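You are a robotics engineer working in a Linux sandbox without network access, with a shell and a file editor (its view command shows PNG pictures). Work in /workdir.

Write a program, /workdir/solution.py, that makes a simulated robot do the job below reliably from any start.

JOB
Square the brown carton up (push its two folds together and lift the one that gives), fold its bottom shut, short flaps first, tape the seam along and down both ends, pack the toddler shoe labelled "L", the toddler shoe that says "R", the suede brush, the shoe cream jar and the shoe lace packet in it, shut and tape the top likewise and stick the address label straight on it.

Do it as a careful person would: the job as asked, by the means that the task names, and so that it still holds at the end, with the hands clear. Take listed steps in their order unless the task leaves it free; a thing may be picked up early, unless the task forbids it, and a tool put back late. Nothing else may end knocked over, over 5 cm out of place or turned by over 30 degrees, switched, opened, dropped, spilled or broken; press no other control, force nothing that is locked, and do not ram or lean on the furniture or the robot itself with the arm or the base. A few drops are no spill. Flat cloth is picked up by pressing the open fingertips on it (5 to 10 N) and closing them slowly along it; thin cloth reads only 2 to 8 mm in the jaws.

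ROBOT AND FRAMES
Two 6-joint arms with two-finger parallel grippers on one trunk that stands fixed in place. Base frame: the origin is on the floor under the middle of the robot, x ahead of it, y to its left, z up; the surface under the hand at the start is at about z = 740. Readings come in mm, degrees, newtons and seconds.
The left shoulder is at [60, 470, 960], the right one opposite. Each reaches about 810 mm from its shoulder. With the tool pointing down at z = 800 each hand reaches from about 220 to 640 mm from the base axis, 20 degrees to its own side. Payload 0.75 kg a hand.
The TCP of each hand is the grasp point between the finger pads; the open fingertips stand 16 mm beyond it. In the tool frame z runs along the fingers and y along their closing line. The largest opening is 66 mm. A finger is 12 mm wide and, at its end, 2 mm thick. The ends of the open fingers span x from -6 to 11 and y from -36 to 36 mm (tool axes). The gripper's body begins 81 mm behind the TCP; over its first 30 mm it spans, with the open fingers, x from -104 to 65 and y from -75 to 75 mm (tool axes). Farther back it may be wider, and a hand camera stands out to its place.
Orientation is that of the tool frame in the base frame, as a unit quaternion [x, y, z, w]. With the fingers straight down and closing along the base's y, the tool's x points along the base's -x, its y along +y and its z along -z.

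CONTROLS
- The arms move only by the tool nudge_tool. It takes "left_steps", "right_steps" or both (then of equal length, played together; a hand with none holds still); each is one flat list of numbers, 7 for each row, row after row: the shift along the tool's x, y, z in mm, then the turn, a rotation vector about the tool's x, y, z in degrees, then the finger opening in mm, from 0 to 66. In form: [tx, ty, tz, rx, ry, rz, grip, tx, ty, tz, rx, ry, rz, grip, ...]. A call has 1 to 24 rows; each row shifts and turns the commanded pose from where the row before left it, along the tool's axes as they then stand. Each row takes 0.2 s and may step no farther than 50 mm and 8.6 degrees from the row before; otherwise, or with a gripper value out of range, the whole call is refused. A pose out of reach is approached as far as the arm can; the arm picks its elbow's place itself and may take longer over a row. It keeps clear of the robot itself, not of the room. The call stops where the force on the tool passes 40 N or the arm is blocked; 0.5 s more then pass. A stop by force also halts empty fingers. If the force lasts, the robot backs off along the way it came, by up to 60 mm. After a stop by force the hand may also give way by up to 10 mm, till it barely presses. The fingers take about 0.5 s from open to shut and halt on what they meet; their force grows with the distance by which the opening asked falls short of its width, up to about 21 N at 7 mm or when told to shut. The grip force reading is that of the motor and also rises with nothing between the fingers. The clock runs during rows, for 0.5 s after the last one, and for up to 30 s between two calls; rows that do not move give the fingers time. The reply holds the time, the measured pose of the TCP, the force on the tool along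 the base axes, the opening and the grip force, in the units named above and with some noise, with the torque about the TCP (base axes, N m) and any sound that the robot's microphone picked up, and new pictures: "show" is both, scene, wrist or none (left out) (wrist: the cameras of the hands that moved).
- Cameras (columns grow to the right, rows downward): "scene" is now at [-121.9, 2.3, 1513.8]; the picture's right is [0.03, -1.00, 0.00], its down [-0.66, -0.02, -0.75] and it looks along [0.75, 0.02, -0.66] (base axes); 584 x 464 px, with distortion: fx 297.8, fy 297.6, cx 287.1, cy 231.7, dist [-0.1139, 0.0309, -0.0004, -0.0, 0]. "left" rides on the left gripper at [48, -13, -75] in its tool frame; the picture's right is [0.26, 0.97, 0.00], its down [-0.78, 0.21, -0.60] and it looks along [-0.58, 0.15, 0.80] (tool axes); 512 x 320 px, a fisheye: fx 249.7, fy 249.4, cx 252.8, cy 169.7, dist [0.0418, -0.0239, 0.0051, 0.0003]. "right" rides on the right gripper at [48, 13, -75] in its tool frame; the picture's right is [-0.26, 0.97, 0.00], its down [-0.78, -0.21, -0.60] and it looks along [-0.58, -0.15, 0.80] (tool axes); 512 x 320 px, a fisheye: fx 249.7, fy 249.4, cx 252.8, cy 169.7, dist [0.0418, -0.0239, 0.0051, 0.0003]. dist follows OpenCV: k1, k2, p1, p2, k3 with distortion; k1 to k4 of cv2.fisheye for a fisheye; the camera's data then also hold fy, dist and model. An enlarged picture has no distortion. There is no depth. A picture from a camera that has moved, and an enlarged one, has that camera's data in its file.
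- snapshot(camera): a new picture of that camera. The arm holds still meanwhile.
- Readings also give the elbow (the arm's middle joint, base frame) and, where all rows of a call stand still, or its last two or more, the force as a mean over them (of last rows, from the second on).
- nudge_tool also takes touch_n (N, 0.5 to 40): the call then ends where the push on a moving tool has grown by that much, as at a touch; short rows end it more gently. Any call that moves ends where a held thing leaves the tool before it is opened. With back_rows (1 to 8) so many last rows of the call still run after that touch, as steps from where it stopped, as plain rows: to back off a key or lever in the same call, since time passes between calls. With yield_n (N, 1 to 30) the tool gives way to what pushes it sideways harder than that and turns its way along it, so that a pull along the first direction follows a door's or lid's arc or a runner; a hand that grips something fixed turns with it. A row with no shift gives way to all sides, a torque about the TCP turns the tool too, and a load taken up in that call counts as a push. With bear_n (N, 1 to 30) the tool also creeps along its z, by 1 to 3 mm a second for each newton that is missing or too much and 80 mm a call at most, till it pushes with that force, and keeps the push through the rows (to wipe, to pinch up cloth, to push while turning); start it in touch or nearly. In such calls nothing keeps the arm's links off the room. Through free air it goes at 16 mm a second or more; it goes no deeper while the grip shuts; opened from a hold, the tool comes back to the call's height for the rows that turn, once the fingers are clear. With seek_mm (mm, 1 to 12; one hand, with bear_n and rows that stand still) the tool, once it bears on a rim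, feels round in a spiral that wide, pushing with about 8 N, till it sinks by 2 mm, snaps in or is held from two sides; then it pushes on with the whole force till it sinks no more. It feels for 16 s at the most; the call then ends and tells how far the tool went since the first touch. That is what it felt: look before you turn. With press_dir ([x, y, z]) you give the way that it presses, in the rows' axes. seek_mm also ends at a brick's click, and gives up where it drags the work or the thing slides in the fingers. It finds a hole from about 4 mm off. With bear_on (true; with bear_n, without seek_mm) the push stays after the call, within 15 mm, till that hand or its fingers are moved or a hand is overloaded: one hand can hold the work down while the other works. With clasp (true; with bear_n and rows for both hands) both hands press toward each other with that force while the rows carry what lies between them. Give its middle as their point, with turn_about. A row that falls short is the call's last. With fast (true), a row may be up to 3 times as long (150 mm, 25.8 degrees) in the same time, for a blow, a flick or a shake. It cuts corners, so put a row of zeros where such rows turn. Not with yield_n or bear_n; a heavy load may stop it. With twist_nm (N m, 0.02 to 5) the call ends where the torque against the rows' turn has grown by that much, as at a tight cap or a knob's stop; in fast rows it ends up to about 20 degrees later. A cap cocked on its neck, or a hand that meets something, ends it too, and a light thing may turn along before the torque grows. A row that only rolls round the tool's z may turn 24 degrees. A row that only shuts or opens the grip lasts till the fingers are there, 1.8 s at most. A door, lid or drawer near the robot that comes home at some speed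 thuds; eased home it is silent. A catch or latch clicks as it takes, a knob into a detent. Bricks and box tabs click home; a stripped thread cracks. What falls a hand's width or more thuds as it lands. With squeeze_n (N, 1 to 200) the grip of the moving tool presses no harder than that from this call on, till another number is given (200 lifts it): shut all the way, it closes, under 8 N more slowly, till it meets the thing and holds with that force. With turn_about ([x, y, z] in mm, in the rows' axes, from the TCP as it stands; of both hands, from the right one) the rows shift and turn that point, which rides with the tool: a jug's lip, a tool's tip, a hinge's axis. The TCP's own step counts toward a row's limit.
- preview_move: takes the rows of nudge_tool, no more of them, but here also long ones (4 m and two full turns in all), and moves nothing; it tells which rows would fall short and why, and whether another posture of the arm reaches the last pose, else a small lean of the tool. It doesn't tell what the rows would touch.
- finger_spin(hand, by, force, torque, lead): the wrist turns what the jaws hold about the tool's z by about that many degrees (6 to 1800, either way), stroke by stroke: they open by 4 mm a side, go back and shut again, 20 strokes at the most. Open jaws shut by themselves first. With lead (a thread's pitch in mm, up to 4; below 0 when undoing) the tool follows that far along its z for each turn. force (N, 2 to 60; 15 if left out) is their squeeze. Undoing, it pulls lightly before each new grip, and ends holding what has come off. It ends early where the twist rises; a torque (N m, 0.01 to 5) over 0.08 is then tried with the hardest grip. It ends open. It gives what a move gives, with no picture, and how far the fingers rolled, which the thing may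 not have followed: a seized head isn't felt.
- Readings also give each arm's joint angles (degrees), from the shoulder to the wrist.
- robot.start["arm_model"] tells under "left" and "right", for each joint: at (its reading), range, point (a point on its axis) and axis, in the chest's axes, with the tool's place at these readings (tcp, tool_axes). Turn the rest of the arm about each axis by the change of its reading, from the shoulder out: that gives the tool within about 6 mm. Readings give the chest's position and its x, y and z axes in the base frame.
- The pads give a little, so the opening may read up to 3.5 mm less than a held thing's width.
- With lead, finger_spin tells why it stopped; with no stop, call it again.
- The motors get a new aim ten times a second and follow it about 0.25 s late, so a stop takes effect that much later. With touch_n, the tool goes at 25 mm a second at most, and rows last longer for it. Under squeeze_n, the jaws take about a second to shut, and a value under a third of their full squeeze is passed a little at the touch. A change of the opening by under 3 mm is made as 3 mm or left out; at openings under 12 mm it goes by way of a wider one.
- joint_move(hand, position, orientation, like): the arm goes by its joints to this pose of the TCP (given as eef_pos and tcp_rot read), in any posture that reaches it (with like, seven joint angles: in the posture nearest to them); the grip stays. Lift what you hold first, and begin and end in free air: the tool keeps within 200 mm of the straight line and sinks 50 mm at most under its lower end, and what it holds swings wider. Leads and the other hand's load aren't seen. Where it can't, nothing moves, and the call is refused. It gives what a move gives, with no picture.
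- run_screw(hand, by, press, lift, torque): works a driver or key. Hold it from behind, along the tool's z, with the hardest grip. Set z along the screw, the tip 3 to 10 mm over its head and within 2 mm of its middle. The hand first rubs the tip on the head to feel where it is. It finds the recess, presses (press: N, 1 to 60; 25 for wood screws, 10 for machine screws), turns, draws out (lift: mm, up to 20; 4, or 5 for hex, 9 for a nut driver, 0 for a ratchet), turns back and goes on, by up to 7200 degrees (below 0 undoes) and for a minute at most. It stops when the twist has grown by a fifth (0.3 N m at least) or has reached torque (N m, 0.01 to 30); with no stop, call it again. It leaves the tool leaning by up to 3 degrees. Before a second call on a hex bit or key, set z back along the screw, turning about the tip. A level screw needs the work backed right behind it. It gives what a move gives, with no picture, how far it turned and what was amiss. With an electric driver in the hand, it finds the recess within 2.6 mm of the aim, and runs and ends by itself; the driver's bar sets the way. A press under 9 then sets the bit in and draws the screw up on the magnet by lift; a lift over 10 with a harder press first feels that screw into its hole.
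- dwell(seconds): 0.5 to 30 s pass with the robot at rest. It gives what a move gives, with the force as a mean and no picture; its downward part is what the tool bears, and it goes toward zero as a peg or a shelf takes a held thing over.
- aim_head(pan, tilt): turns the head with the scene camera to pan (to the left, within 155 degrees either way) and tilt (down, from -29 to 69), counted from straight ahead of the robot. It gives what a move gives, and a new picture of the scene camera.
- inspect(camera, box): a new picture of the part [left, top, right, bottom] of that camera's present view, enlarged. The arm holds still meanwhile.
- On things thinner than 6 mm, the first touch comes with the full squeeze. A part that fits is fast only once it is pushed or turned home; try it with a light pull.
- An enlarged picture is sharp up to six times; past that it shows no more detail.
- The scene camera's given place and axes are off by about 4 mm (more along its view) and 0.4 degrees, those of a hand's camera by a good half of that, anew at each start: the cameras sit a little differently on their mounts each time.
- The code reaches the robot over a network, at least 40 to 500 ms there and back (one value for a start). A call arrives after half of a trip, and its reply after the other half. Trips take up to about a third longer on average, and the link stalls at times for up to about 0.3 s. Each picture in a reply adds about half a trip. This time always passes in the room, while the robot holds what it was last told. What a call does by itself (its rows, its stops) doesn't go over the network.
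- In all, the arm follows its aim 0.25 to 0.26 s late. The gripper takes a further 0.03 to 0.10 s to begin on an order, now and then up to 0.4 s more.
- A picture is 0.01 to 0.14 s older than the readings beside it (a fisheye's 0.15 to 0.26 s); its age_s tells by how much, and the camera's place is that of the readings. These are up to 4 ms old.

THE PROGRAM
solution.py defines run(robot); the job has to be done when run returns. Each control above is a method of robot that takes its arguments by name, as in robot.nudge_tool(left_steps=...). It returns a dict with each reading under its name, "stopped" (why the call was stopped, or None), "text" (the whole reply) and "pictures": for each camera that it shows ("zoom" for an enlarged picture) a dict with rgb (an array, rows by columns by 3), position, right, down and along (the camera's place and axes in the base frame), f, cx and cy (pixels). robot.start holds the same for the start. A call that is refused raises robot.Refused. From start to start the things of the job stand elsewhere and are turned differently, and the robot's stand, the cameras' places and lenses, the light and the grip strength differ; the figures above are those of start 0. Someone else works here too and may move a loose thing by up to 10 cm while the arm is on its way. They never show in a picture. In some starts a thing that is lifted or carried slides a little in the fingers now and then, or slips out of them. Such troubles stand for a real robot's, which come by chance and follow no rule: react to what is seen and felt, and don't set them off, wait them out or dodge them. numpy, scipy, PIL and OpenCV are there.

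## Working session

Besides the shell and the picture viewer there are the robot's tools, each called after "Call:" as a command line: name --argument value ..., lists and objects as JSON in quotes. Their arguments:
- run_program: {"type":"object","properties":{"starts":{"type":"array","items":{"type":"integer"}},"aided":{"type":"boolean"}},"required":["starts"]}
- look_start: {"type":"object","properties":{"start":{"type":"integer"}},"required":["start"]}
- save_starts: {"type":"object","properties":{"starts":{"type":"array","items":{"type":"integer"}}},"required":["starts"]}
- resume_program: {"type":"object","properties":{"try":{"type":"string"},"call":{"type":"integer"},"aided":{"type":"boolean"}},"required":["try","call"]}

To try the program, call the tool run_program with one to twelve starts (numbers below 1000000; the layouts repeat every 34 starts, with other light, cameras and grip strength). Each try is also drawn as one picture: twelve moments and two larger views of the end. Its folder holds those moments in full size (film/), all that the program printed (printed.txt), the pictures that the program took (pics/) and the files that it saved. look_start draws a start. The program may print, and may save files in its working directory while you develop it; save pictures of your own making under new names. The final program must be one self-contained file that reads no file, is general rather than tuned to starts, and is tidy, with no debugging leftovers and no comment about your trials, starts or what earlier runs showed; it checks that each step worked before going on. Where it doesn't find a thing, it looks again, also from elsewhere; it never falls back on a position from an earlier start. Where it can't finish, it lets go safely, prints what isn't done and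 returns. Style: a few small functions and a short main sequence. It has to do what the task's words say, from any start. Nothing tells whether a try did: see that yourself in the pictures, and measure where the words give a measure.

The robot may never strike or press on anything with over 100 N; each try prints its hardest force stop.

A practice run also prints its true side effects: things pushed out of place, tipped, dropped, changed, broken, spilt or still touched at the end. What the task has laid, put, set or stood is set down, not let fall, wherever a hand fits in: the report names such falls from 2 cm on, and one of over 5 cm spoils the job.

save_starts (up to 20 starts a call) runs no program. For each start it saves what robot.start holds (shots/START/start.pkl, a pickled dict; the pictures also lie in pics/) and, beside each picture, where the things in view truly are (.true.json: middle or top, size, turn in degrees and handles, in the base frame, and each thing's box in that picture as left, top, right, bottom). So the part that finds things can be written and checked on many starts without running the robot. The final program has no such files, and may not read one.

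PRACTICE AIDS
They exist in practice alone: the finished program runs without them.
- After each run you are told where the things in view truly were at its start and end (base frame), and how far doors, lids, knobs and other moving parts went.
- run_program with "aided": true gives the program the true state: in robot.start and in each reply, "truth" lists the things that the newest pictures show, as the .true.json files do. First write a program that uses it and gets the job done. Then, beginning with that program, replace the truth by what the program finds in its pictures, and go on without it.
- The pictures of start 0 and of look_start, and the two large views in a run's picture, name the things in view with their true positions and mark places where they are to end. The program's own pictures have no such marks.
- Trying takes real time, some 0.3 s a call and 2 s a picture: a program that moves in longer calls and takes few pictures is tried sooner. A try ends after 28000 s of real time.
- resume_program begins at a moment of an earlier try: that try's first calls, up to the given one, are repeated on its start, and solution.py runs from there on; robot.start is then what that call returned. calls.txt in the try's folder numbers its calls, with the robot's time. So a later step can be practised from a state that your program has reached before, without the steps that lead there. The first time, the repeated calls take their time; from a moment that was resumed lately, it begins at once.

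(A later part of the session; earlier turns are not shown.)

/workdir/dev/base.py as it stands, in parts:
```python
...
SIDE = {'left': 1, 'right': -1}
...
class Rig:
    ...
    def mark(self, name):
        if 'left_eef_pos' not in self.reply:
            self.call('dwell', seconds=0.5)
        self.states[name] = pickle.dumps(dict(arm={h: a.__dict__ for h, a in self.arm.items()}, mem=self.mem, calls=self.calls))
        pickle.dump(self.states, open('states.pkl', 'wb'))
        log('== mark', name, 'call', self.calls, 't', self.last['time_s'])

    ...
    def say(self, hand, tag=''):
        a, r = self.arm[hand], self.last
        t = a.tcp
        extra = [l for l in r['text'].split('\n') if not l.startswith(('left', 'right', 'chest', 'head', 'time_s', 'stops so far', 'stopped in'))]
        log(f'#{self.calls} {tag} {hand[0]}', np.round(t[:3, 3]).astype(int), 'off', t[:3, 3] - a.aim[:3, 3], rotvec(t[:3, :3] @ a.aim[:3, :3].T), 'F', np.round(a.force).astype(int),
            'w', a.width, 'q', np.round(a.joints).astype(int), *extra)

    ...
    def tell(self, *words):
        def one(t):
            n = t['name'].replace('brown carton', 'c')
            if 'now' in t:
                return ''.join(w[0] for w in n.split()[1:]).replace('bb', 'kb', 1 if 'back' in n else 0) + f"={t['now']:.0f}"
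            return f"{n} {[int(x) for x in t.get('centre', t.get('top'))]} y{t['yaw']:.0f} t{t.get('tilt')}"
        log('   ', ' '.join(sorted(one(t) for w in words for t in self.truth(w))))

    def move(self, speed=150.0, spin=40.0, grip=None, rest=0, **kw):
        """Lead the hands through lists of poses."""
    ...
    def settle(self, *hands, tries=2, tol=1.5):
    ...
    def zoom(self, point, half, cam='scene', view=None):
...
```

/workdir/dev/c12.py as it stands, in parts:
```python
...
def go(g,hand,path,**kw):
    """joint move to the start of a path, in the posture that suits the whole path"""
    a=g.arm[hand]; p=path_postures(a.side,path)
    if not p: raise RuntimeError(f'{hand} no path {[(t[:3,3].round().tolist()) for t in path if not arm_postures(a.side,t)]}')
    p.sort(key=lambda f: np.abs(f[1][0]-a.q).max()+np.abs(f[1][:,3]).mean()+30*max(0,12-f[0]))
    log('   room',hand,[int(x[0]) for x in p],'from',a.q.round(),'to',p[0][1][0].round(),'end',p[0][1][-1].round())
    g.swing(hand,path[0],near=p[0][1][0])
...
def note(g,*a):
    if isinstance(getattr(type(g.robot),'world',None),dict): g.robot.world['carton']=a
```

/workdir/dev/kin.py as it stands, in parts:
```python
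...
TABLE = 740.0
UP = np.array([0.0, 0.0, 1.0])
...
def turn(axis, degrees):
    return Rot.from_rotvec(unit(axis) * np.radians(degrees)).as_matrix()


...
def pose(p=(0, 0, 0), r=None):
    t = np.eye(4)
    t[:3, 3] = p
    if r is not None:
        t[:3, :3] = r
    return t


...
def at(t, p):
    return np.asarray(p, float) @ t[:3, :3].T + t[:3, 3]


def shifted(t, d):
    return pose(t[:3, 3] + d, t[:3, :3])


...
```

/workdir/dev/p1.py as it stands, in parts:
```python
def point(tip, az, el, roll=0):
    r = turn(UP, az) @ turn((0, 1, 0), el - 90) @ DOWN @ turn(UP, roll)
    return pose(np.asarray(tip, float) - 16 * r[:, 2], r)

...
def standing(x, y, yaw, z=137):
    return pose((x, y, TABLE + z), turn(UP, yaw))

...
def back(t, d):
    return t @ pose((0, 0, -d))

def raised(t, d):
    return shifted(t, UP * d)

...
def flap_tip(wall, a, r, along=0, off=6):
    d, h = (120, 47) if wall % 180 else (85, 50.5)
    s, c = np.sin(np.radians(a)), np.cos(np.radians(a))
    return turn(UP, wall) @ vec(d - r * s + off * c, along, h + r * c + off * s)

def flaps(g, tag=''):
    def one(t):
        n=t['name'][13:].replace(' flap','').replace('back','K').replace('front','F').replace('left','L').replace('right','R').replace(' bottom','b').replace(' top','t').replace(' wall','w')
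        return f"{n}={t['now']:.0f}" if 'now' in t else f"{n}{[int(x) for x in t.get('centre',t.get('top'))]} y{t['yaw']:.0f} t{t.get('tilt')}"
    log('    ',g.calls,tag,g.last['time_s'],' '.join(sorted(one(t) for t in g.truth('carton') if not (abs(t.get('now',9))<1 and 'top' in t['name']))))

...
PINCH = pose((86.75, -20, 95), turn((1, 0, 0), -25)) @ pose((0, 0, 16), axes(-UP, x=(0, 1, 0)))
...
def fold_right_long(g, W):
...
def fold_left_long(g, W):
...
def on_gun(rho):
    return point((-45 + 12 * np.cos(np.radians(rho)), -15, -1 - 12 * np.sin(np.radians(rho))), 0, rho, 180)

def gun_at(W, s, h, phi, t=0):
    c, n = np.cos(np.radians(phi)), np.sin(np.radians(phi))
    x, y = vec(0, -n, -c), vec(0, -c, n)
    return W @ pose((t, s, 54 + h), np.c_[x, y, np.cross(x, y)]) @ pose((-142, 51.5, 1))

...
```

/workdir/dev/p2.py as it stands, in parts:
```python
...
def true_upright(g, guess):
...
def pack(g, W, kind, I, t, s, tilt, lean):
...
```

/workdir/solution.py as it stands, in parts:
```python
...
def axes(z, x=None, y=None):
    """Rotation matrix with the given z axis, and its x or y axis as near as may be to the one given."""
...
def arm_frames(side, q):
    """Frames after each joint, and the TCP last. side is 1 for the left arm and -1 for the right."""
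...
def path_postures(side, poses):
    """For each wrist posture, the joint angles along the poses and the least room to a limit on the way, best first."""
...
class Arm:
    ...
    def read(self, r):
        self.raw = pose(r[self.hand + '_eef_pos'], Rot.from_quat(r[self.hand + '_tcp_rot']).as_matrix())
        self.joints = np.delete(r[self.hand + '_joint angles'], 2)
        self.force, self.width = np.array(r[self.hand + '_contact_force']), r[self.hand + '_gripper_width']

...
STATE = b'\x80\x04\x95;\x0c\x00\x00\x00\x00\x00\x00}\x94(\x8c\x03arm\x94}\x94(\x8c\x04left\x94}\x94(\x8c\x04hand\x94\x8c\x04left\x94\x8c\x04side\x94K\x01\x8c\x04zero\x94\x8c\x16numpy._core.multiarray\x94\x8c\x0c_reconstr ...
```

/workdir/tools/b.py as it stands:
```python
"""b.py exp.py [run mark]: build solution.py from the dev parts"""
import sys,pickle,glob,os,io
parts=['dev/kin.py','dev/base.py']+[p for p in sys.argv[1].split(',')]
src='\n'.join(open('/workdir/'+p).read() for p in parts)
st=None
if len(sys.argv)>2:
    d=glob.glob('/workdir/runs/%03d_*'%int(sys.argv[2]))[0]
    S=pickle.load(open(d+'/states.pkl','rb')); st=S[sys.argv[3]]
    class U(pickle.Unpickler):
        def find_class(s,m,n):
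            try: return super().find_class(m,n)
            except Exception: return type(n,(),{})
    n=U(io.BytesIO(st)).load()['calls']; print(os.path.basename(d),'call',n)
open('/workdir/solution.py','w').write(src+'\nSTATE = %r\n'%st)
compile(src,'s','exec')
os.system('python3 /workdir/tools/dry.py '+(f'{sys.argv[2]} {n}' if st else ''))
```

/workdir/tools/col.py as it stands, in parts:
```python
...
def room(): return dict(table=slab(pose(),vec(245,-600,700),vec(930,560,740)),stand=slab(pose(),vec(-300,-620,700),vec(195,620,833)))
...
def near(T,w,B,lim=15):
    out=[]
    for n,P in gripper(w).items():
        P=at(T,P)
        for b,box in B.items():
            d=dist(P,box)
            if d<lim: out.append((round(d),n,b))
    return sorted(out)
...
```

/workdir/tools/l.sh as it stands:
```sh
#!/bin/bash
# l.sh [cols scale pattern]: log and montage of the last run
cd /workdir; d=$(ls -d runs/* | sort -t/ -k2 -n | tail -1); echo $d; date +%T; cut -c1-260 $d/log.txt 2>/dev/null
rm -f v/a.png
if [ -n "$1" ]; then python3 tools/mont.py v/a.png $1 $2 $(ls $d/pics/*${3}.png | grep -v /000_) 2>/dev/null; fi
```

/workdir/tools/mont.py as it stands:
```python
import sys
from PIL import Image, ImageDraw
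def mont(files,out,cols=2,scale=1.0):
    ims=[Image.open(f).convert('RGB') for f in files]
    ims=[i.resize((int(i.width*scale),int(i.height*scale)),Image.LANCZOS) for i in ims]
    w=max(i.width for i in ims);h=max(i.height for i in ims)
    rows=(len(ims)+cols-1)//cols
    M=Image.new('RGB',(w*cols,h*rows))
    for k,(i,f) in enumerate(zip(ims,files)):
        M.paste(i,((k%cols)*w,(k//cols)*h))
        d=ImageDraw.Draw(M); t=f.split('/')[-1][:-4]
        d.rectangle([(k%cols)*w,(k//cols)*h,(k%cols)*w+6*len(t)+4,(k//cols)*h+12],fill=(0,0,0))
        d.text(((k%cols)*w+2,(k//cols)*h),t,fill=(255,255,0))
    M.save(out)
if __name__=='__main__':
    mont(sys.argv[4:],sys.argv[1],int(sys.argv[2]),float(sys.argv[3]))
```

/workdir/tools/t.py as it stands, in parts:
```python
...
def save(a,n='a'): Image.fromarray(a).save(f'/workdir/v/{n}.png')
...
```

```bash
cd /workdir; cat >> dev/p2.py <<'EOF'

def push_shorts(g, W):
    def P(side, a):
        tip = flap_tip(90 * side % 360, a, np.interp(a, [0, 60, 140], [64, 62, 50]), -20 if side > 0 else 20, 5)
        return W @ (point(tip, -110, np.interp(a, [0, 120], [50, 62]), 180) if side > 0 else point(tip, 10, np.interp(a, [0, 120], [62, 68])))
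    both = lambda f: {h: f(s) for h, s in SIDE.items()}
    arc = list(range(-16, 129, 9))
    for h, s in SIDE.items():
        go(g, h, [raised(P(s, -20), 90)] + [P(s, a) for a in arc])
    g.move(**both(lambda s: P(s, -20)), grip=0, rest=1); g.settle(*SIDE)
    g.move(**both(lambda s: [P(s, a) for a in arc[:7]]), speed=40, rest=1, show='scene'); flaps(g, 'a'); g.say('left'); g.say('right')
    g.move(**both(lambda s: [P(s, a) for a in arc[7:]]), speed=50, rest=12, show='scene'); flaps(g, 'b'); g.say('left'); g.say('right')
    g.move(**both(lambda s: [back(P(s, 100), 30), back(P(s, 60), 60)]), speed=80, rest=1, show='scene'); flaps(g, 'free')
    g.move(right=shifted(back(g.R.aim, 30), -W[:3, 0] * 90))
EOF
cat > dev/m.py <<'EOF'
def main(g):
    W = true_upright(g, standing(380, 10, 63, 54)); note(g, W, {}, {k: 90 for k in ('+x', '-x', '+y', '-y')})
    item = lambda x, y, yaw: pose((x, y, TABLE), turn(UP, yaw))
    pack(g, W, 'packet', item(541, 298, -80), 3, -62, 0, 22)
    W = true_upright(g, W)
    pack(g, W, 'shoe', item(596, 417, -102), 35, 45, -17, 3)
    W = true_upright(g, W); g.tell('shoe', 'brush'); g.zoom(at(W, (0, 0, 0)), 160)
    note(g, W, {}, {k: 90 for k in ('+x', '-x', '+y', '-y')})
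    g.mark('packed')
    push_shorts(g, W)
    g.mark('shorts')
    W = true_upright(g, W); note(g, W, {'+y': 70, '-y': 70}, {k: 90 for k in ('+x', '-x', '+y', '-y')})
    fold_right_long(g, W)
    g.mark('one')
    W = true_upright(g, W)
    fold_left_long(g, W)
EOF
python3 tools/b.py $(cat P),dev/m.py 54 end
```

```text
HANDS [378.  -6. 821.] [457. -48. 913.] [(12, 'finger', 'rail')]
HANDS [378.  -6. 821.] [457. -48. 913.] [(12, 'finger', 'rail')]
dry ok
room left [27, 20] from [ 8. 36. 69. -2. 57.  2.] to [ 11.  35.  87.  26.  53. -83.] end [ 11.  42.  88.  29.  45. -89.] room left [16, 7] from [ 12.  33.  89.  24.  49. -82.] to [ 25.  26.  74. -21.  54.  42.] end [ 21.  53.  64. -15.  44.  38.] room left [16, 7] from [ 26.  25.  76. -24.  51.  44.] to [ 60.  26.  74. -21.  54.  42.] end [ 56.  53.  64. -15.  44.  38.] room left [39, 15] from [ 62.  26.  75. -24.  51.  44.] to [ 25.  26.  74. -21.  54.  42.] end [ 25.  26.  74. -21.  54.  42.] room left [18, -1] from [ 26.  25.  76. -24.  51.  44.] to [   2.   45.   61.    3.   74. -101.] end [   2.   51.   64.    3.   65. -101.] room left [25, 7] from [  3.  44.  65.   1.  69. -99.] to [ 26.  28.  64. -12.  80.  34.] end [ 27.  45.  76. -17.  68.  42.] room left [25, 7] from [ 27.  27.  67. -14.  77.  37.] to [ 61.  28.  64. -12.  80.  34.] end [ 62.  45.  76. -17.  68.  42.] room left [29, 7] from [ 62.  28.  65. -14.  77.  37.] to [ 26.  28.  64. -12.  80.  34.] end [ 26.  28.  64. -12.  80.  34.] room left [13, 11] from [ 27.  27.  67. -14.  77.  37.] to [  69.   -8.  120.  -26.   33. -141.] end [  60.   23.  111.  -18.   19. -151.] room right [2, 2] from [  17.  -31.  142. -107.  -42.   88.] to [ 38.  44.  38.  16.  76. -36.] end [ 46.  47.  65.  13.  50. -34.] room right [27, 27] from [ 39.  12.  94.  19.  54.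 -42.] to [  14.   16.  118.   93.   72. -133.] end [  37.   42.   84.   72.   40. -105.] room left [22, -20] from [  63.    4.  116.  -20.   25. -150.] to [ 63.   5. 101.  -7.  41. -54.] end [ 51.  48.  62.  15.  65. -72.] room left [17, 29] from [ 33.  -9. 117.  16.  39. -98.] to [  13.   24.  103. -100.  -87. -128.] end [  39.   41.  101.  -88.  -60. -138.]
054_start12 call 246
```

```bash
cd /workdir; sed -i 's/point(tip, 10, np.interp(a, \[0, 120\], \[62, 68\]))/point(tip, 0, np.interp(a, [0, 120], [58, 68]))/; s/go(g, h, \[raised(P(s, -20), 90)\]/go(g, h, [raised(P(s, -20), 60)]/' dev/p2.py; python3 tools/b.py $(cat P),dev/m.py 54 end | cut -c1-200 | head -5
```

```text
HANDS [378.  -6. 821.] [457. -48. 913.] [(12, 'finger', 'rail')]
HANDS [378.  -6. 821.] [457. -48. 913.] [(12, 'finger', 'rail')]
dry ok
room left [27, 20] from [ 8. 36. 69. -2. 57.  2.] to [ 11.  35.  87.  26.  53. -83.] end [ 11.  42.  88.  29.  45. -89.] room left [16, 7] from [ 12.  33.  89.  24.  49. -82.] to [ 25.  26.  74. -21. 
054_start12 call 246
```

Call:
resume_program --try "054_start12" --call 246 --aided true

```text
start 12: the program ran to its end; ended at 628 s after 79 calls; force stops 4, the hardest at 40 N; side effects: pc carton back top is still touched; picture: runs/055_start12/film.png
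truly, at the start (base frame, mm): brown carton middle [441.0, 100.0, 742.0], turned -90.0 degrees; toddler shoe middle [371.0, 385.0, 762.0], turned 0.0 degrees; brown carton inside top [396.0, 100.0, 828.0], turned -90.0 degrees; toddler shoe middle [669.0, 396.0, 762.0], turned -71.0 degrees; suede brush middle [504.0, 267.0, 754.0], turned -34.0 degrees; shoe cream jar middle [558.0, 453.0, 759.0], turned -73.0 degrees; shoe lace packet middle [606.0, 263.0, 751.0], turned -88.0 degrees; address label middle [511.0, -450.0, 815.0], turned -90.0 degrees; brown carton back bottom flap middle [347.0, -70.0, 752.0], turned to 0.0 degrees (shut 90.0, open 0.0); brown carton back wall middle [441.0, -70.0, 752.0], turned to 178.0 degrees (shut 90.0, open 0.0); brown carton front bottom flap middle [347.0, 100.0, 742.0], turned to 0.0 degrees (shut 90.0, open 0.0); brown carton back top flap middle [535.0, -70.0, 752.0], turned to 0.0 degrees (shut 90.0, open 0.0); brown carton left bottom flap middle [351.0, 135.0, 749.0], turned to 0.0 degrees (shut 90.0, open 0.0); brown carton left wall middle [441.0, 135.0, 749.0], turned to 2.0 degrees (shut 90.0, open 0.0); red tape gun middle [455.0, -298.0, 769.0], turned 5.0 degrees; brown carton front top flap middle [535.0, 100.0, 742.0], turned to 0.0 degrees (shut 90.0, open 0.0)
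truly, at the end (base frame, mm): brown carton middle [381.0, -93.0, 792.0], turned 168.0 degrees; toddler shoe middle [365.0, -42.0, 768.0], turned -10.0 degrees; brown carton inside top [398.0, -8.0, 748.0], turned 168.0 degrees; toddler shoe middle [371.0, 33.0, 782.0], turned -14.0 degrees; suede brush middle [477.0, 29.0, 761.0], turned -9.0 degrees; shoe cream jar middle [457.0, -76.0, 766.0], turned -89.0 degrees; shoe lace packet middle [473.0, -20.0, 758.0], turned -15.0 degrees; address label middle [511.0, -450.0, 815.0], turned -90.0 degrees; brown carton back top flap middle [415.0, 76.0, 886.0], turned to 1.4 degrees (shut 90.0, open 0.0); brown carton right top flap middle [304.0, 12.0, 874.0], turned to 36.6 degrees (shut 90.0, open 0.0); brown carton front top flap middle [381.0, -92.0, 886.0], turned to 1.4 degrees (shut 90.0, open 0.0); brown carton left top flap middle [483.0, -25.0, 864.0], turned to 54.7 degrees (shut 90.0, open 0.0); brown carton back wall middle [415.0, 77.0, 792.0], turned to 90.3 degrees (shut 90.0, open 0.0); brown carton right wall middle [279.0, 17.0, 792.0], turned to 89.7 degrees (shut 90.0, open 0.0); brown carton back bottom flap middle [406.0, 35.0, 742.0], turned to 90.0 degrees (shut 90.0, open 0.0); brown carton right bottom flap middle [321.0, 8.0, 745.0], turned to 89.7 degrees (shut 90.0, open 0.0)
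truly, parts that move: brown carton back bottom flap turns from 90 (shut) to 0 (open) degrees: 0 at the start, 0 to 90 on the way, 90 at the end; brown carton back wall turns from 90 (shut) to 0 (open) degrees: 178 at the start, 90.3 to 178 on the way, 90.3 at the end; brown carton front bottom flap turns from 90 (shut) to 0 (open) degrees: 0 at the start, 0 to 89.9 on the way, 89.9 at the end; brown carton back top flap turns from 90 (shut) to 0 (open) degrees: 0 at the start, -1.4 to 1.7 on the way, 1.4 at the end; brown carton left bottom flap turns from 90 (shut) to 0 (open) degrees: 0 at the start, 0 to 89.7 on the way, 89.7 at the end; brown carton left wall turns from 90 (shut) to 0 (open) degrees: 2 at the start, 2 to 89.7 on the way, 89.7 at the end; brown carton front top flap turns from 90 (shut) to 0 (open) degrees: 0 at the start, -1.2 to 6 on the way, 1.4 at the end; brown carton right bottom flap turns from 90 (shut) to 0 (open) degrees: 89.7 at the start, 89.7 to 89.7 on the way, 89.7 at the end
```

```bash
cd /workdir; tools/l.sh 4 0.6 '_scene' | cut -c1-230; ls runs/055*/pics | grep png | tr '\n' ' '
```

```text
runs/055_start12
00:33:15
     247  480.7 Fb=90 Kw=92 Lt=-1 Lw=88 Rt=-1 [343, -67, 792] y153 t90 inside[384, 10, 748] y153 tNone
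packet (0, 22) 18.0
   room left [27, 20] from [ 8. 36. 69. -2. 57.  2.] to [ 11.  35.  87.  26.  53. -83.] end [ 11.  42.  88.  29.  45. -89.]
#255 packet l [541 304 761] off [ 1.   0.4 -0.9] [0.2 0.1 0.3] F [-2  1  4] w 38.5 q [ 12  42  90  27  41 -87]
    shoe lace packet [546, 298, 825] y-81 t0
   room left [16, 7] from [ 12.  33.  89.  24.  49. -82.] to [ 25.  26.  74. -21.  54.  41.] end [ 20.  54.  63. -15.  45.  37.]
   room left [16, 7] from [ 26.  25.  76. -24.  51.  44.] to [ 60.  26.  74. -21.  54.  41.] end [ 55.  54.  63. -15.  45.  37.]
#259  l [434 -13 864] off [-1.  -0.2  0.6] [ 0.4 -0.1  0. ] F [-7 11 -1] w 38.5 q [ 57  45  61 -15  53  36]
#264  l [444 -19 795] off [ 8.8 -6.4 25.7] [-2.2 -1.5  0.7] F [-5 10 22] w 38.5 q [ 56  51  63 -17  42  40]
    shoe lace packet [450, -22, 787] y-27 t2
    shoe lace packet [449, -21, 759] y-29 t0
     266  511.5 Kb=90 Kt=-1 Kw=92 Lt=1 Lw=88 Rt=-1 Rw=88 [344, -67, 792] y153 t90 inside[384, 10, 748] y153 tNone
   room left [39, 15] from [ 61.  26.  75. -24.  51.  44.] to [ 25.  26.  74. -21.  54.  41.] end [ 25.  26.  74. -21.  54.  41.]
     268  514.5 Kt=-1 Kw=92 Lt=1 Lw=88 Rt=-1 [344, -67, 792] y153 t90 inside[384, 10, 748] y153 tNone t[785, 0, 873] y-90 t0
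shoe (0, 3) 18.0
   room left [18, -1] from [ 26.  25.  76. -24.  51.  44.] to [   2.   45.   61.    3.   74. -101.] end [   2.   51.   64.    3.   65. -101.]
#276 shoe l [601 439 771] off [ 0.4 -0.7 -0.7] [-0.   0.  -0.3] F [ 0 -1  6] w 40.8 q [   3   50   67    1   61 -100]
    shoe cream jar [420, -72, 766] y-103 t0 shoe lace packet [449, -21, 759] y-29 t0 toddler shoe [342, -10, 769] y-24 t5 toddler shoe [596, 417, 831] y-103 t0
   room left [24, 6] from [  3.  44.  65.   1.  69. -99.] to [ 26.  28.  64. -12.  80.  34.] end [ 27.  45.  76. -17.  68.  42.]
   room left [24, 6] from [ 27.  27.  66. -14.  77.  36.] to [ 61.  28.  64. -12.  80.  34.] end [ 62.  45.  76. -17.  68.  42.]
#282  l [335  65 880] off [-0.5  1.6 -0.6] [0.7 0.2 0.1] F [-4  5  0] w 40.8 q [ 64  37  72 -18  78  41]
#287  l [335  63 789] off [ 0.2 -0.2  3.1] [0.2 0.  0.4] F [-1  3  5] w 40.8 q [ 64  45  76 -19  66  45]
    shoe cream jar [413, -67, 767] y-102 t0 shoe lace packet [441, -16, 759] y-29 t0 toddler shoe [335, -6, 769] y-24 t5 toddler shoe [356, 57, 786] y-30 t19
    shoe cream jar [410, -66, 766] y-103 t0 shoe lace packet [439, -16, 759] y-29 t0 toddler shoe [332, -4, 769] y-24 t5 toddler shoe [355, 63, 783] y-32 t13
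     289  547.0 Kt=-1 Kw=92 Lt=1 Lw=88 Rb=90 Rt=-1 Rw=88 [334, -61, 792] y153 t90 inside[374, 16, 748] y153 tNone
   room left [29, 6] from [ 62.  28.  65. -14.  77.  37.] to [ 26.  28.  64. -12.  80.  34.] end [ 26.  28.  64. -12.  80.  34.]
     291  550.1 Kb=90 Kt=-1 Kw=92 Lt=1 Lw=88 Rt=-1 [334, -61, 792] y153 t90 inside[374, 16, 748] y153 tNone
    shoe cream jar [410, -66, 766] y-103 t0 shoe lace packet [439, -16, 759] y-29 t0 suede brush [453, 32, 762] y-23 t0 toddler shoe [332, -4, 769] y-24 t5 toddler shoe [355, 63, 783] y-32 t13
== mark packed call 293 t 551.9
   room left [13, 13] from [ 27.  27.  66. -14.  77.  36.] to [  70.   -8.  125.  -32.   28. -133.] end [  60.   21.  114.  -20.   18. -149.]
   room right [23, 2] from [  17.  -31.  142. -107.  -42.   88.] to [ 40.  36.  59.  15.  56. -28.] end [ 48.  45.  67.   8.  46. -19.]
     299 a 566.1 Kt=-1 Kw=92 Lt=26 Lw=88 Rb=90 Rt=37 Rw=88 [336, -60, 793] y151 t90 inside[377, 16, 748] y151 tNone
#299  l [298  79 907] off [-2.5 -0.4  0.9] [ 0.  -0.1 -0.1] F [-6  8  2] w 0.0 q [  64    8  119  -32   18 -137]
#299  r [463 -18 918] off [ 7.1 -6.2 10.7] [ 0.5 -0.9 -0.7] F [ 5 -1  0] w 0.0 q [ 45  35  70  13  48 -24]
#300 STOP stopped in row 10 (left hand): the force on the tool passed its limit at 40 N (the reading l [323  61 876] off [ 12.4 -12.5  48.9] [-3.7 -3.8 -1.5] F [-3  2  4] w 0.0 q [  62   16  112  -24   17 -148]
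#300 STOP stopped in row 10 (left hand): the force on the tool passed its limit at 40 N (the reading r [441   0 843] off [-7.5  5.8 15.3] [ 1.1 -0.4 -0.2] F [ 9 10  1] w 0.0 q [ 48  43  68  10  47 -19]
     300 b 568.9 Kb=90 Kt=2 Kw=92 Lb=90 Lt=106 Lw=88 Rt=71 Rw=88 [339, -62, 793] y152 t90 inside[380, 14, 748] y152 tNone
#300  l [323  61 876] off [0. 0. 0.] [0. 0. 0.] F [-3  2  4] w 0.0 q [  62   16  112  -24   17 -148]
#300  r [441   0 843] off [0. 0. 0.] [0. 0. 0.] F [ 9 10  1] w 0.0 q [ 48  43  68  10  47 -19]
     301 free 571.7 Kt=1 Kw=92 Lt=55 Lw=88 Rb=90 Rt=37 Rw=88 [339, -63, 792] y152 t90 inside[380, 14, 748] y152 tNone
== mark shorts call 302 t 573.4
     303  574.6 Kb=90 Kt=1 Kw=92 Lt=55 Rb=90 Rt=37 Rw=88 [339, -63, 792] y152 t90 inside[380, 14, 748] y152 tNone
   room right [28, 28] from [ 43.   9. 100.  15.  47. -27.] to [ 15.  15. 120. -85. -71.  46.] end [  37.   42.   85. -107.  -39.   75.]
   room left [23, -20] from [  64.    2.  119.  -22.   25. -148.] to [ 63.   4. 102.  -6.  41. -56.] end [ 51.  47.  64.  15.  64. -73.]
     308 wedge 587.1 Fb=90 Kb=90 Kt=1 Kw=92 Lt=82 Rb=90 Rt=39 [350, -69, 792] y151 t90 inside[392, 7, 748] y151 tNone
     311 45 594.8 Fb=90 Ft=4 Kb=90 Kt=1 Kw=92 Lt=82 Rb=90 Rt=40 [372, -62, 793] y158 t90 inside[404, 19, 748] y158 tNone
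#314 STOP stopped in row 8 (right hand): the force on the tool passed its limit at 40 N (the reading r [468 -17 931] off [ 14.7   2.9 101. ] [14.5 -3.4 -2. ] F [5 4 4] w 0.0 q [ 34  34  87 -92 -42  67]
     314 90 603.4 Fb=90 Ft=6 Kb=90 Kt=1 Kw=92 Lb=90 Lt=82 Lw=88 Rt=50 [379, -41, 792] y161 t90
== mark one call 315 t 605.7
     316  607.0 Fb=90 Ft=-1 Kb=90 Kt=1 Kw=92 Lb=90 Lt=55 Lw=88 Rt=36 [369, -42, 792] y161 t90
   room left [21, 32] from [  32.   -9.  118.   18.   40. -100.] to [   9.   18.  114.  -98.  -84. -132.] end [  36.   38.  108.  -80.  -57. -143.]
#322  r [425 -32 928] off [0.5 2.8 9.3] [ 1.  -0.1 -0.7] F [-7 -2 15] w 0.0 q [  37   31   82 -126  -50   93]
#322  l [383 132 953] off [ 0.6 -0.9  0.1] [ 0.2 -0.3 -0.4] F [-4  3  2] w 0.0 q [  24   24  114  -89  -76 -136]
#323 STOP stopped in row 14 (right hand): the force on the tool passed its limit at 40 N (the readin r [440  -6 920] off [ 8.   5.5 68.8] [ 4.1 -1.9 -1.7] F [-2 -2  2] w 0.0 q [  38   35   78 -123  -47   90]
#324 STOP stopped in row 24 (left hand): the force on the tool passed its limit at 40 N (the reading l [377  65 939] off [ 23.8  15.3 100.4] [-10.5  -1.9   2.1] F [ 0 -1  1] w 0.0 q [  33   27  110  -80  -66 -139]
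#324  l [377  65 939] off [0. 0. 0.] [0. 0. 0.] F [ 0 -1  1] w 0.0 q [  33   27  110  -80  -66 -139]
     324  626.3 Ft=3 Kt=1 Kw=90 Lb=90 Lt=55 Lw=90 Rt=37 Rw=90 [381, -93, 792] y168 t90 inside[398, -8, 748] y168 tNone
== mark end call 325 t 628.2
297_scene.png 298_scene.png 302_left.png 307_left.png 311_left.png 315_scene.png 317_scene.png 319_scene.png 324_left.png 328_left.png 334_left.png 338_scene.png 340_scene.png 342_scene.png 343_zoom.png 350_scene.png 351_scene.png 352_scene.png 354_scene.png 359_scene.png 362_scene.png 365_scene.png 367_scene.png 375_scene.png 
```

```bash
cd /workdir; cat tools/crop.py; python3 tools/mont.py v/a.png 1 0.8 runs/055*/pics/343_zoom.png; python3 - <<'EOF'
from PIL import Image
import glob
d=glob.glob('/workdir/runs/055*')[0]
ims=[Image.open(f'{d}/pics/{n}_scene.png').crop((190,170,390,370)).resize((400,400),Image.LANCZOS) for n in (350,351,352)]
z=Image.open(d+'/pics/343_zoom.png'); z=z.resize((int(z.width*400/z.height),400))
m=Image.new('RGB',(1200+z.width,400))
m.paste(z,(0,0))
for i,im in enumerate(ims): m.paste(im,(z.width+400*i,0))
m.save('/workdir/v/a.png')
EOF
```

```text
"""crop.py x0 y0 x1 y1 scale cols [last n]: crops of the last run's scene pictures"""
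import sys; sys.path.insert(0,'/workdir/tools')
from t import *
x0,y0,x1,y1=map(int,sys.argv[1:5]); k=float(sys.argv[5]); c=int(sys.argv[6])
fs=[f for f in sorted(glob.glob(last()+'/pics/*scene.png')) if '/000_' not in f]
if len(sys.argv)>7: fs=eval('fs['+sys.argv[7]+']')
I=[cv2.putText(cv2.resize(np.array(Image.open(f).convert('RGB'))[y0:y1,x0:x1],None,fx=k,fy=k,interpolation=cv2.INTER_CUBIC),os.path.basename(f)[:3],(2,12),0,.45,(255,255,0)) for f in fs]
I+=[I[0]*0]*(-len(I)%c)
save(np.vstack([np.hstack(I[i:i+c]) for i in range(0,len(I),c)]))
```

View /workdir/v/a.png

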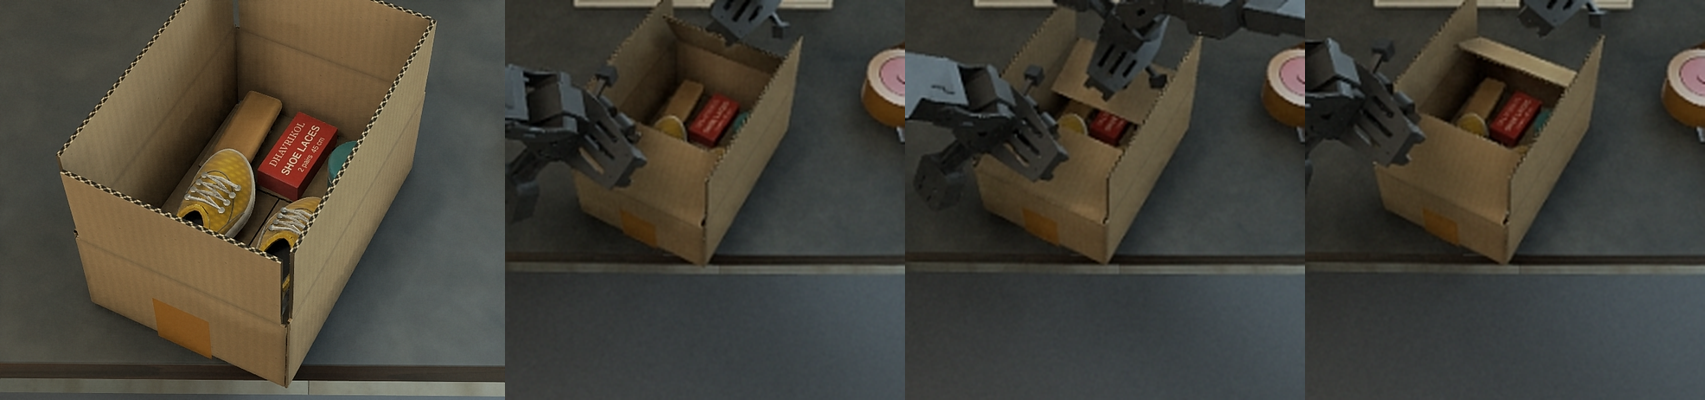

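```bash
cd /workdir
python3 - <<'EOF'
import re
p='/workdir/dev/p2.py'
s=open(p).read()
s=s[:s.index('def push_shorts')]+'''def push_shorts(g, W):
    def P(side, a):
        tip = flap_tip(90 * side % 360, a, 62, 0 if side > 0 else 20, 5)
        return W @ (point(tip, -95, 50, 180) if side > 0 else point(tip, 0, np.interp(a, [0, 60], [58, 68])))
    both = lambda f: {h: f(s) for h, s in SIDE.items()}
    arc = list(range(-16, 65, 10))
    for h, s in SIDE.items():
        go(g, h, [raised(P(s, -20), 60)] + [P(s, a) for a in arc])
    g.move(**both(lambda s: P(s, -20)), grip=0, rest=1); g.settle(*SIDE)
    g.move(**both(lambda s: [P(s, a) for a in arc]), speed=40, rest=3, show='scene'); flaps(g, 'a'); g.say('left'); g.say('right')
    g.move(left=[back(P(1, 40), 50), shifted(back(P(1, 40), 70), W[:3, 0] * 150)], speed=120, show='scene'); flaps(g, 'free')
    def Q(wall, a):
        return W @ point(flap_tip(wall, a, np.interp(a, [60, 140], [62, 50]), 20 if wall == 270 else -20, 5), 0, 68)
    for wall in (270, 90):
        arc = [Q(wall, a) for a in range(64 if wall == 270 else 19, 125, 10)] + [Q(wall, 124)]
        if wall == 90:
            g.move(right=[back(arc[0], 45), arc[0]], grip=0); g.settle('right')
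        g.move(right=arc, speed=50, rest=12, show='scene'); flaps(g, wall); g.say('right')
        g.move(right=[back(Q(wall, 100), 30), back(Q(wall, 60), 70)], speed=80, rest=1, show='scene'); flaps(g, 'free')
    g.move(right=shifted(back(g.R.aim, 30), -W[:3, 0] * 90))
'''
open(p,'w').write(s)
EOF
cat > dev/m.py <<'EOF'
def main(g):
    W = true_upright(g, standing(380, 10, 63, 54))
    note(g, W, {}, {k: 90 for k in ('+x', '-x', '+y', '-y')})
    push_shorts(g, W)
    g.mark('shorts')
    W = true_upright(g, W); note(g, W, {'+y': 70, '-y': 70}, {k: 90 for k in ('+x', '-x', '+y', '-y')})
    fold_right_long(g, W)
    g.mark('one')
    W = true_upright(g, W)
    fold_left_long(g, W)
EOF
python3 tools/b.py $(cat P),dev/m.py 55 packed | cut -c1-700
```

```text
HANDS [368.  -0. 821.] [453. -44. 909.] [(18, 'finger', 'rail')]
HANDS [368.  -0. 821.] [453. -44. 909.] [(18, 'finger', 'rail')]
dry ok
room left [22, 22] from [ 27.  27.  66. -14.  77.  36.] to [  78.   -1.  118.  -44.   42. -105.] end [ 69.  17. 113. -56.  28. -98.] room right [24, 1] from [  17.  -31.  142. -107.  -42.   88.] to [ 40.  36.  59.  15.  56. -28.] end [ 49.  40.  65.   6.  54. -16.] room right [28, 28] from [63.  7. 98.  2. 53.  0.] to [ 15.  15. 119. -85. -71.  46.] end [  38.   42.   86. -107.  -39.   75.] room left [24, -20] from [  53.  -15.  137.  -35.   22. -132.] to [ 64.   3. 103.  -7.  41. -53.] end [ 51.  45.  67.  15.  62. -72.] room left [17, 30] from [ 33. -11. 119.  16.  39. -98.] to [  12.   23.  106. -101.  -87. -129.] end [  39.   40.  103.  -87.  -60. -140.]
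055_start12 call 293
```

Call:
resume_program --try "055_start12" --call 293 --aided true

```text
start 12: the program ran to its end; ended at 657 s after 41 calls; force stops 0; side effects: pc carton front top is still touched; pc carton back top is still touched; picture: runs/056_start12/film.png
truly, at the start (base frame, mm): brown carton middle [441.0, 100.0, 742.0], turned -90.0 degrees; toddler shoe middle [371.0, 385.0, 762.0], turned 0.0 degrees; brown carton inside top [396.0, 100.0, 828.0], turned -90.0 degrees; toddler shoe middle [669.0, 396.0, 762.0], turned -71.0 degrees; suede brush middle [504.0, 267.0, 754.0], turned -34.0 degrees; shoe cream jar middle [558.0, 453.0, 759.0], turned -73.0 degrees; shoe lace packet middle [606.0, 263.0, 751.0], turned -88.0 degrees; address label middle [511.0, -450.0, 815.0], turned -90.0 degrees; brown carton back bottom flap middle [347.0, -70.0, 752.0], turned to 0.0 degrees (shut 90.0, open 0.0); brown carton back wall middle [441.0, -70.0, 752.0], turned to 178.0 degrees (shut 90.0, open 0.0); brown carton front bottom flap middle [347.0, 100.0, 742.0], turned to 0.0 degrees (shut 90.0, open 0.0); brown carton back top flap middle [535.0, -70.0, 752.0], turned to 0.0 degrees (shut 90.0, open 0.0); brown carton left bottom flap middle [351.0, 135.0, 749.0], turned to 0.0 degrees (shut 90.0, open 0.0); brown carton left wall middle [441.0, 135.0, 749.0], turned to 2.0 degrees (shut 90.0, open 0.0); red tape gun middle [455.0, -298.0, 769.0], turned 5.0 degrees; brown carton front top flap middle [535.0, 100.0, 742.0], turned to 0.0 degrees (shut 90.0, open 0.0)
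truly, at the end (base frame, mm): brown carton middle [334.0, -68.0, 792.0], turned 152.0 degrees; toddler shoe middle [358.0, 56.0, 783.0], turned -32.0 degrees; shoe lace packet middle [440.0, -24.0, 759.0], turned -30.0 degrees; address label middle [511.0, -450.0, 815.0], turned -90.0 degrees; brown carton right top flap middle [304.0, 48.0, 840.0], turned to 90.0 degrees (shut 90.0, open 0.0); brown carton front top flap middle [355.0, -30.0, 843.0], turned to 90.3 degrees (shut 90.0, open 0.0); brown carton back top flap middle [390.0, 50.0, 843.0], turned to 90.2 degrees (shut 90.0, open 0.0); brown carton right wall middle [265.0, 68.0, 793.0], turned to 87.7 degrees (shut 90.0, open 0.0); brown carton left top flap middle [441.0, -28.0, 840.0], turned to 90.0 degrees (shut 90.0, open 0.0); brown carton left wall middle [480.0, -47.0, 793.0], turned to 87.7 degrees (shut 90.0, open 0.0); red tape gun middle [459.0, -297.0, 769.0], turned 4.0 degrees; carton leaflet middle [785.0, 0.0, 873.0], turned -90.0 degrees; label feeder middle [537.0, -450.0, 777.0], turned -90.0 degrees
truly, parts that move: brown carton back bottom flap turns from 90 (shut) to 0 (open) degrees: 0 at the start, 0 to 89.7 on the way, 89.6 at the end; brown carton back wall turns from 90 (shut) to 0 (open) degrees: 178 at the start, 92.3 to 178 on the way, 92.3 at the end; brown carton front bottom flap turns from 90 (shut) to 0 (open) degrees: 0 at the start, 0 to 89.7 on the way, 89.7 at the end; brown carton back top flap turns from 90 (shut) to 0 (open) degrees: 0 at the start, -1.4 to 90.2 on the way, 90.2 at the end; brown carton left bottom flap turns from 90 (shut) to 0 (open) degrees: 0 at the start, 0 to 89.7 on the way, 89.7 at the end; brown carton left wall turns from 90 (shut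) to 0 (open) degrees: 2 at the start, 2 to 87.7 on the way, 87.7 at the end; brown carton front top flap turns from 90 (shut) to 0 (open) degrees: 0 at the start, 0 to 90.3 on the way, 90.3 at the end; brown carton left top flap turns from 90 (shut) to 0 (open) degrees: -1.4 at the start, -4.9 to 117.8 on the way, 90 at the end
```

```bash
cd /workdir; tools/l.sh | cut -c1-200 | grep -v room; python3 tools/crop.py 190 160 400 370 1.3 6
```

```text
runs/056_start12
00:38:10
     294  553.1 Kb=90 Kt=-1 Kw=92 Lt=1 Lw=88 Rt=-1 [334, -61, 792] y153 t90 inside[374, 16, 748] y153 tNone
     300 a 568.1 Fb=90 Kt=-1 Kw=92 Lb=90 Lt=52 Lw=88 Rt=60 Rw=88 [335, -61, 793] y153 t90
#300  l [303  50 887] off [-3.1 -1.3  1.8] [-0.2 -0.  -0.3] F [-6  8  4] w 0.0 q [ 71  17 113 -58  26 -95]
#300  r [445  -4 896] off [ 5.7 -2.6  8.7] [ 0.6 -1.  -0.3] F [-3 -8  4] w 0.0 q [ 48  40  64   8  55 -18]
     301 free 571.4 Fb=90 Kb=90 Kt=-1 Kw=92 Lb=90 Lt=53 Lw=88 Rt=29 [335, -61, 793] y153 t90
     302 270 576.9 Fb=90 Kb=90 Kt=-1 Kw=92 Lb=90 Lt=118 Lw=88 Rt=29 Rw=88 [335, -62, 793] y153 t90
#302  r [441   0 833] off [-4.9  4.6  1.9] [0.2 0.2 0.3] F [-5 -3  4] w 0.0 q [ 48  45  67  10  48 -20]
     303 free 579.8 Fb=90 Kt=-1 Kw=92 Lb=90 Lt=67 Lw=88 Rt=29 Rw=88 [337, -65, 792] y152 t90
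     306 90 590.1 Fb=90 Kb=90 Kt=-1 Kw=92 Lb=90 Lt=67 Rt=116 Rw=88 [336, -64, 792] y152 t90 inside[376, 13, 748] y152 tNone
#306  r [319  60 835] off [ 4.3 -1.7  4.3] [ 0.5 -0.2 -0.2] F [3 1 5] w 0.0 q [63 41 74  2 43  0]
     307 free 593.0 Fb=90 Kb=90 Kt=-1 Kw=92 Lb=90 Lt=67 Lw=88 Rt=86 Rw=88 [333, -65, 792] y153 t90
== mark shorts call 308 t 594.7
     309  596.0 Fb=90 Kb=90 Kt=-1 Kw=92 Lt=67 Lw=88 Rt=86 Rw=88 [333, -65, 792] y153 t90
     314 wedge 608.7 Fb=90 Kb=90 Kt=-1 Kw=92 Lb=90 Lt=111 Lw=88 Rt=103 Rw=88 [336, -66, 796] y154 t90
     318 45 617.5 Fb=90 Ft=45 Kt=-1 Kw=92 Lb=90 Lt=111 Lw=88 Rt=105 Rw=88 [337, -64, 793] y154 t90 t[785, 0, 873] y-90 t0
     321 90 627.5 Fb=90 Ft=90 Kb=90 Kt=-1 Kw=92 Lb=90 Lt=97 Lw=88 Rt=90 Rw=88 [336, -66, 793] y153 t90
== mark one call 322 t 629.9
     323  631.1 Fb=90 Ft=48 Kb=90 Kt=-1 Kw=92 Lb=90 Lt=89 Lw=88 Rt=88 Rw=88 [333, -69, 792] y151 t90
#330  r [389 -71 917] off [-0.1  0.6 -1. ] [0.1 0.1 0. ] F [0 0 3] w 0.0 q [  38   20  103 -120  -37   90]
#330  l [377 100 953] off [ 0.1 -1.1 -0.1] [0.1 0.  0.3] F [-5  3  2] w 0.0 q [  27   29  104  -94  -80 -131]
#333  l [337  20 851] off [ 2.9 -4.3 12.2] [-1.5 -0.3  0.3] F [-2  3 12] w 0.0 q [  41   40  101  -90  -63 -136]
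     333  654.7 Fb=90 Ft=90 Kt=90 Lt=90 Lw=88 Rt=90 Rw=88 [334, -68, 792] y152 t90 t[785, 0, 873] y-90 t0
== mark end call 334 t 656.6
```

```bash
cd /workdir; cat > /tmp/a.py <<'EOF'
import sys; sys.path.insert(0,'/workdir/tools')
from t import *
import col
exec(open('/workdir/dev/p1.py').read().replace('PINCH =','DOWN=axes(-UP,x=(-1,0,0));PINCH ='))
DOWN=axes(-UP,x=(-1,0,0))
for x,y,yaw in ((375,12,62),(400,10,62),(400,10,70),(400,-30,62),(375,50,68)):
    W=standing(x,y,yaw,54); print(x,y,yaw)
    for k in ((-165,-50,8),(-98,-50,8),(-98,14,10),(60,4,20),(152,8,50),(152,-12,80),(122,-16,80),(122,-30,75),(122,-45,70),(122,-50,66),(130,-66,55),(134,-70,28)):
        T=gun_at(W,*k)@on_gun(52)
        p=path_postures(-1,[T])
        f=arm_frames(-1,p[0][1][0]) if p else None
        print('  ',k,p[0][1][0].round() if p else None,'wrist',f[4][:3,3].round() if p else '',col.near(T,20,col.room(),40)[:2])
EOF
python3 /tmp/a.py | head -42; grep -n "step(" runs/048*/solution.py | cut -c1-200 | tail -14; grep "roller" runs/048*/log.txt | cut -c1-200
```

```text
375 12 62
   (-165, -50, 8) [ 35.  24.  84.  39.  26. -59.] wrist [ 439. -204. 1113.] []
   (-98, -50, 8) [ 43.  20.  92.  32.  20. -48.] wrist [ 380. -172. 1113.] []
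   (-98, 14, 10) [ 44.  16.  85.  17.  28. -34.] wrist [ 370. -167. 1176.] []
   (60, 4, 20) [ 73.  14.  91. -44.  31.  31.] wrist [ 182.  -68. 1158.] []
   (152, 8, 50) [ 99.  37.  67. -71.  65.  39.] wrist [ -25.   43. 1085.] []
   (152, -12, 80) [106.  64.  47. -87.  80.  29.] wrist [-101.   83.  926.] [(4, 'rail', 'stand'), (39, 'finger', 'stand')]
   (122, -16, 80) [104.  60.  58. -89.  78.  35.] wrist [-74.  69. 922.] [(0, 'rail', 'stand'), (35, 'finger', 'stand')]
   (122, -30, 75) [103.  57.  61. -87.  75.  38.] wrist [-66.  65. 934.] [(5, 'rail', 'stand'), (39, 'finger', 'stand')]
   (122, -45, 70) [102.  54.  64. -85.  73.  42.] wrist [-57.  59. 944.] [(10, 'rail', 'stand')]
   (122, -50, 66) [102.  51.  67. -84.  70.  45.] wrist [-47.  54. 958.] [(20, 'rail', 'stand')]
   (130, -66, 55) [ 99.  45.  73. -80.  63.  51.] wrist [-23.  41. 991.] []
   (134, -70, 28) [ 87.  26.  89. -69.  40.  58.] wrist [  80.  -13. 1071.] []
400 10 62
   (-165, -50, 8) [ 33.  28.  78.  39.  29. -59.] wrist [ 464. -206. 1113.] []
   (-98, -50, 8) [ 41.  23.  87.  33.  22. -51.] wrist [ 405. -174. 1113.] []
   (-98, 14, 10) [ 42.  19.  80.  20.  30. -37.] wrist [ 395. -169. 1176.] []
   (60, 4, 20) [ 70.  15.  89. -40.  29.  25.] wrist [ 207.  -70. 1158.] []
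   (152, 8, 50) [ 97.  36.  70. -72.  62.  40.] wrist [  -0.   41. 1085.] []
   (152, -12, 80) [104.  62.  52. -89.  78.  31.] wrist [-76.  81. 926.] [(4, 'rail', 'stand'), (39, 'finger', 'stand')]
   (122, -16, 80) [102.  58.  61. -91.  76.  37.] wrist [-49.  67. 922.] [(0, 'rail', 'stand'), (35, 'finger', 'stand')]
   (122, -30, 75) [101.  55.  64. -89.  73.  40.] wrist [-41.  63. 934.] [(5, 'rail', 'stand'), (39, 'finger', 'stand')]
   (122, -45, 70) [100.  53.  67. -87.  70.  44.] wrist [-32.  57. 944.] [(10, 'rail', 'stand')]
   (122, -50, 66) [ 99.  50.  70. -85.  68.  46.] wrist [-22.  52. 958.] [(20, 'rail', 'stand')]
   (130, -66, 55) [ 96.  44.  75. -81.  61.  51.] wrist [  2.  39. 991.] []
   (134, -70, 28) [ 84.  26.  89. -69.  37.  57.] wrist [ 105.  -15. 1071.] []
400 10 70
   (-165, -50, 8) [ 32.  34.  67.  42.  38. -66.] wrist [ 493. -195. 1113.] []
   (-98, -50, 8) [ 39.  27.  80.  42.  30. -64.] wrist [ 430. -172. 1113.] []
   (-98, 14, 10) [ 40.  23.  74.  31.  36. -52.] wrist [ 420. -168. 1176.] []
   (60, 4, 20) [ 67.  12.  95. -27.  22.   7.] wrist [ 220.  -96. 1158.] []
   (152, 8, 50) [ 98.  26.  88. -78.  53.  46.] wrist [  -1.  -15. 1085.] []
   (152, -12, 80) [106.  49.  78. -95.  73.  45.] wrist [-81.  14. 926.] [(4, 'rail', 'stand'), (39, 'finger', 'stand')]
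   (122, -16, 80) [103.  47.  84. -98.  72.  49.] wrist [-53.   4. 922.] [(0, 'rail', 'stand'), (35, 'finger', 'stand')]
   (122, -30, 75) [103.  45.  86. -96.  69.  52.] wrist [-44.   1. 934.] [(5, 'rail', 'stand'), (39, 'finger', 'stand')]
   (122, -45, 70) [101.  43.  88. -95.  65.  55.] wrist [-34.  -3. 944.] [(10, 'rail', 'stand')]
   (122, -50, 66) [100.  40.  89. -94.  62.  57.] wrist [-24.  -7. 958.] [(20, 'rail', 'stand')]
   (130, -66, 55) [ 97.  34.  93. -90.  54.  61.] wrist [  2. -16. 991.] []
   (134, -70, 28) [ 83.  20. 100. -76.  28.  59.] wrist [ 111.  -56. 1071.] []
400 -30 62
   (-165, -50, 8) [ 29.  24.  85.  46.  30. -69.] wrist [ 464. -246. 1113.] []
   (-98, -50, 8) [ 37.  18.  94.  43.  23. -63.] wrist [ 405. -214. 1113.] []
589:    step((102, -60, 60)); look(120, -40)
591:    step((140, -58, 60), (144, -78, 50)); look(120, -40)
592:    step((136, -80, 20))
593:    step((175, -70, 25), (170, 30, 10), (60, 60, 10), speed=80); look(90, -20); flaps(g)
600:    def step(*keys, speed=30):
604:    step((60, 4, 20), (122, 4, 35), (152, 8, 50), speed=40)
605:    step((152, -12, 80)); look(120, -20)
607:    step((122, -16, 80)); look(120, -20)
608:    step((122, -56, 80)); look(120, -30)
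610:    step((180, -60, 78)); look(120, -30)
611:    step((128, -62, 75), (130, -66, 55)); look(120, -30)
612:    step((132, -68, 40)); look(120, -30)
613:    step((134, -70, 28)); look(120, -30)
614:    step((185, -70, 30), (180, 30, 10), (60, 70, 10), speed=80); look(120, -20); flaps(g)
  # 127 (152, 8, 50) roller t,s,h [ -0.4 152.1   7.1] F [-8.8 -7.6 -6.4] w 21.8 q [ 99.  24.  74. -67.  66.  32.] [ 4.   1.8 -1.1]
  # 128 (152, -12, 80) roller t,s,h [ -1.4 151.9 -11.3] F [-6.4 -7.  -2.2] w 21.8 q [106.  45.  68. -86.  80.  30.] [ 2.5 -0.2 -1.2]
  # 131 (122, -16, 80) roller t,s,h [ -1.4 130.7 -15.3] F [ 8.  12.5 -7.9] w 21.8 q [104.  41.  76. -88.  78.  34.] [ 4.1 -3.   0. ]
  # 133 (122, -56, 80) roller t,s,h [ -0.4 130.  -58.7] F [-1.8  2.5 -0.8] w 21.8 q [104.  46.  77. -89.  77.  39.] [ 4.8 -3.5 -2.1]
  # 136 (180, -60, 78) roller t,s,h [  0.7 178.7 -59.5] F [ -9.1 -10.   -1.5] w 22.1 q [108.  53.  61. -85.  81.  32.] [ 3.  -2.6 -1.3]
  # 138 (130, -66, 55) roller t,s,h [  0.2 129.3 -63.9] F [ 8.6  7.9 -6.6] w 22.1 q [ 99.  29.  85. -77.  64.  46.] [ 4.2 -5.8 -0.1]
  # 140 (132, -68, 40) roller t,s,h [ -1.  131.8 -68.2] F [ 8.4  7.5 -5.2] w 22.1 q [ 93.  19.  91. -69.  53.  48.] [ 4.8 -2.8 -0.4]
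  # 142 (134, -70, 28) roller t,s,h [  1.4 146.2 -63.8] F [ 7.8  9.9 -1.3] w 22.1 q [ 87.  12.  94. -60.  42.  47.] [ 5.5 -2.6  0.2]
  # 144 (60, 70, 10) roller t,s,h [ 2.5 60.  74.8] F [-0.1  0.8 -8.5] w 22.1 q [62.  4. 76. -7. 47. -2.] [ 3.7 -2.5 -0.5]
```

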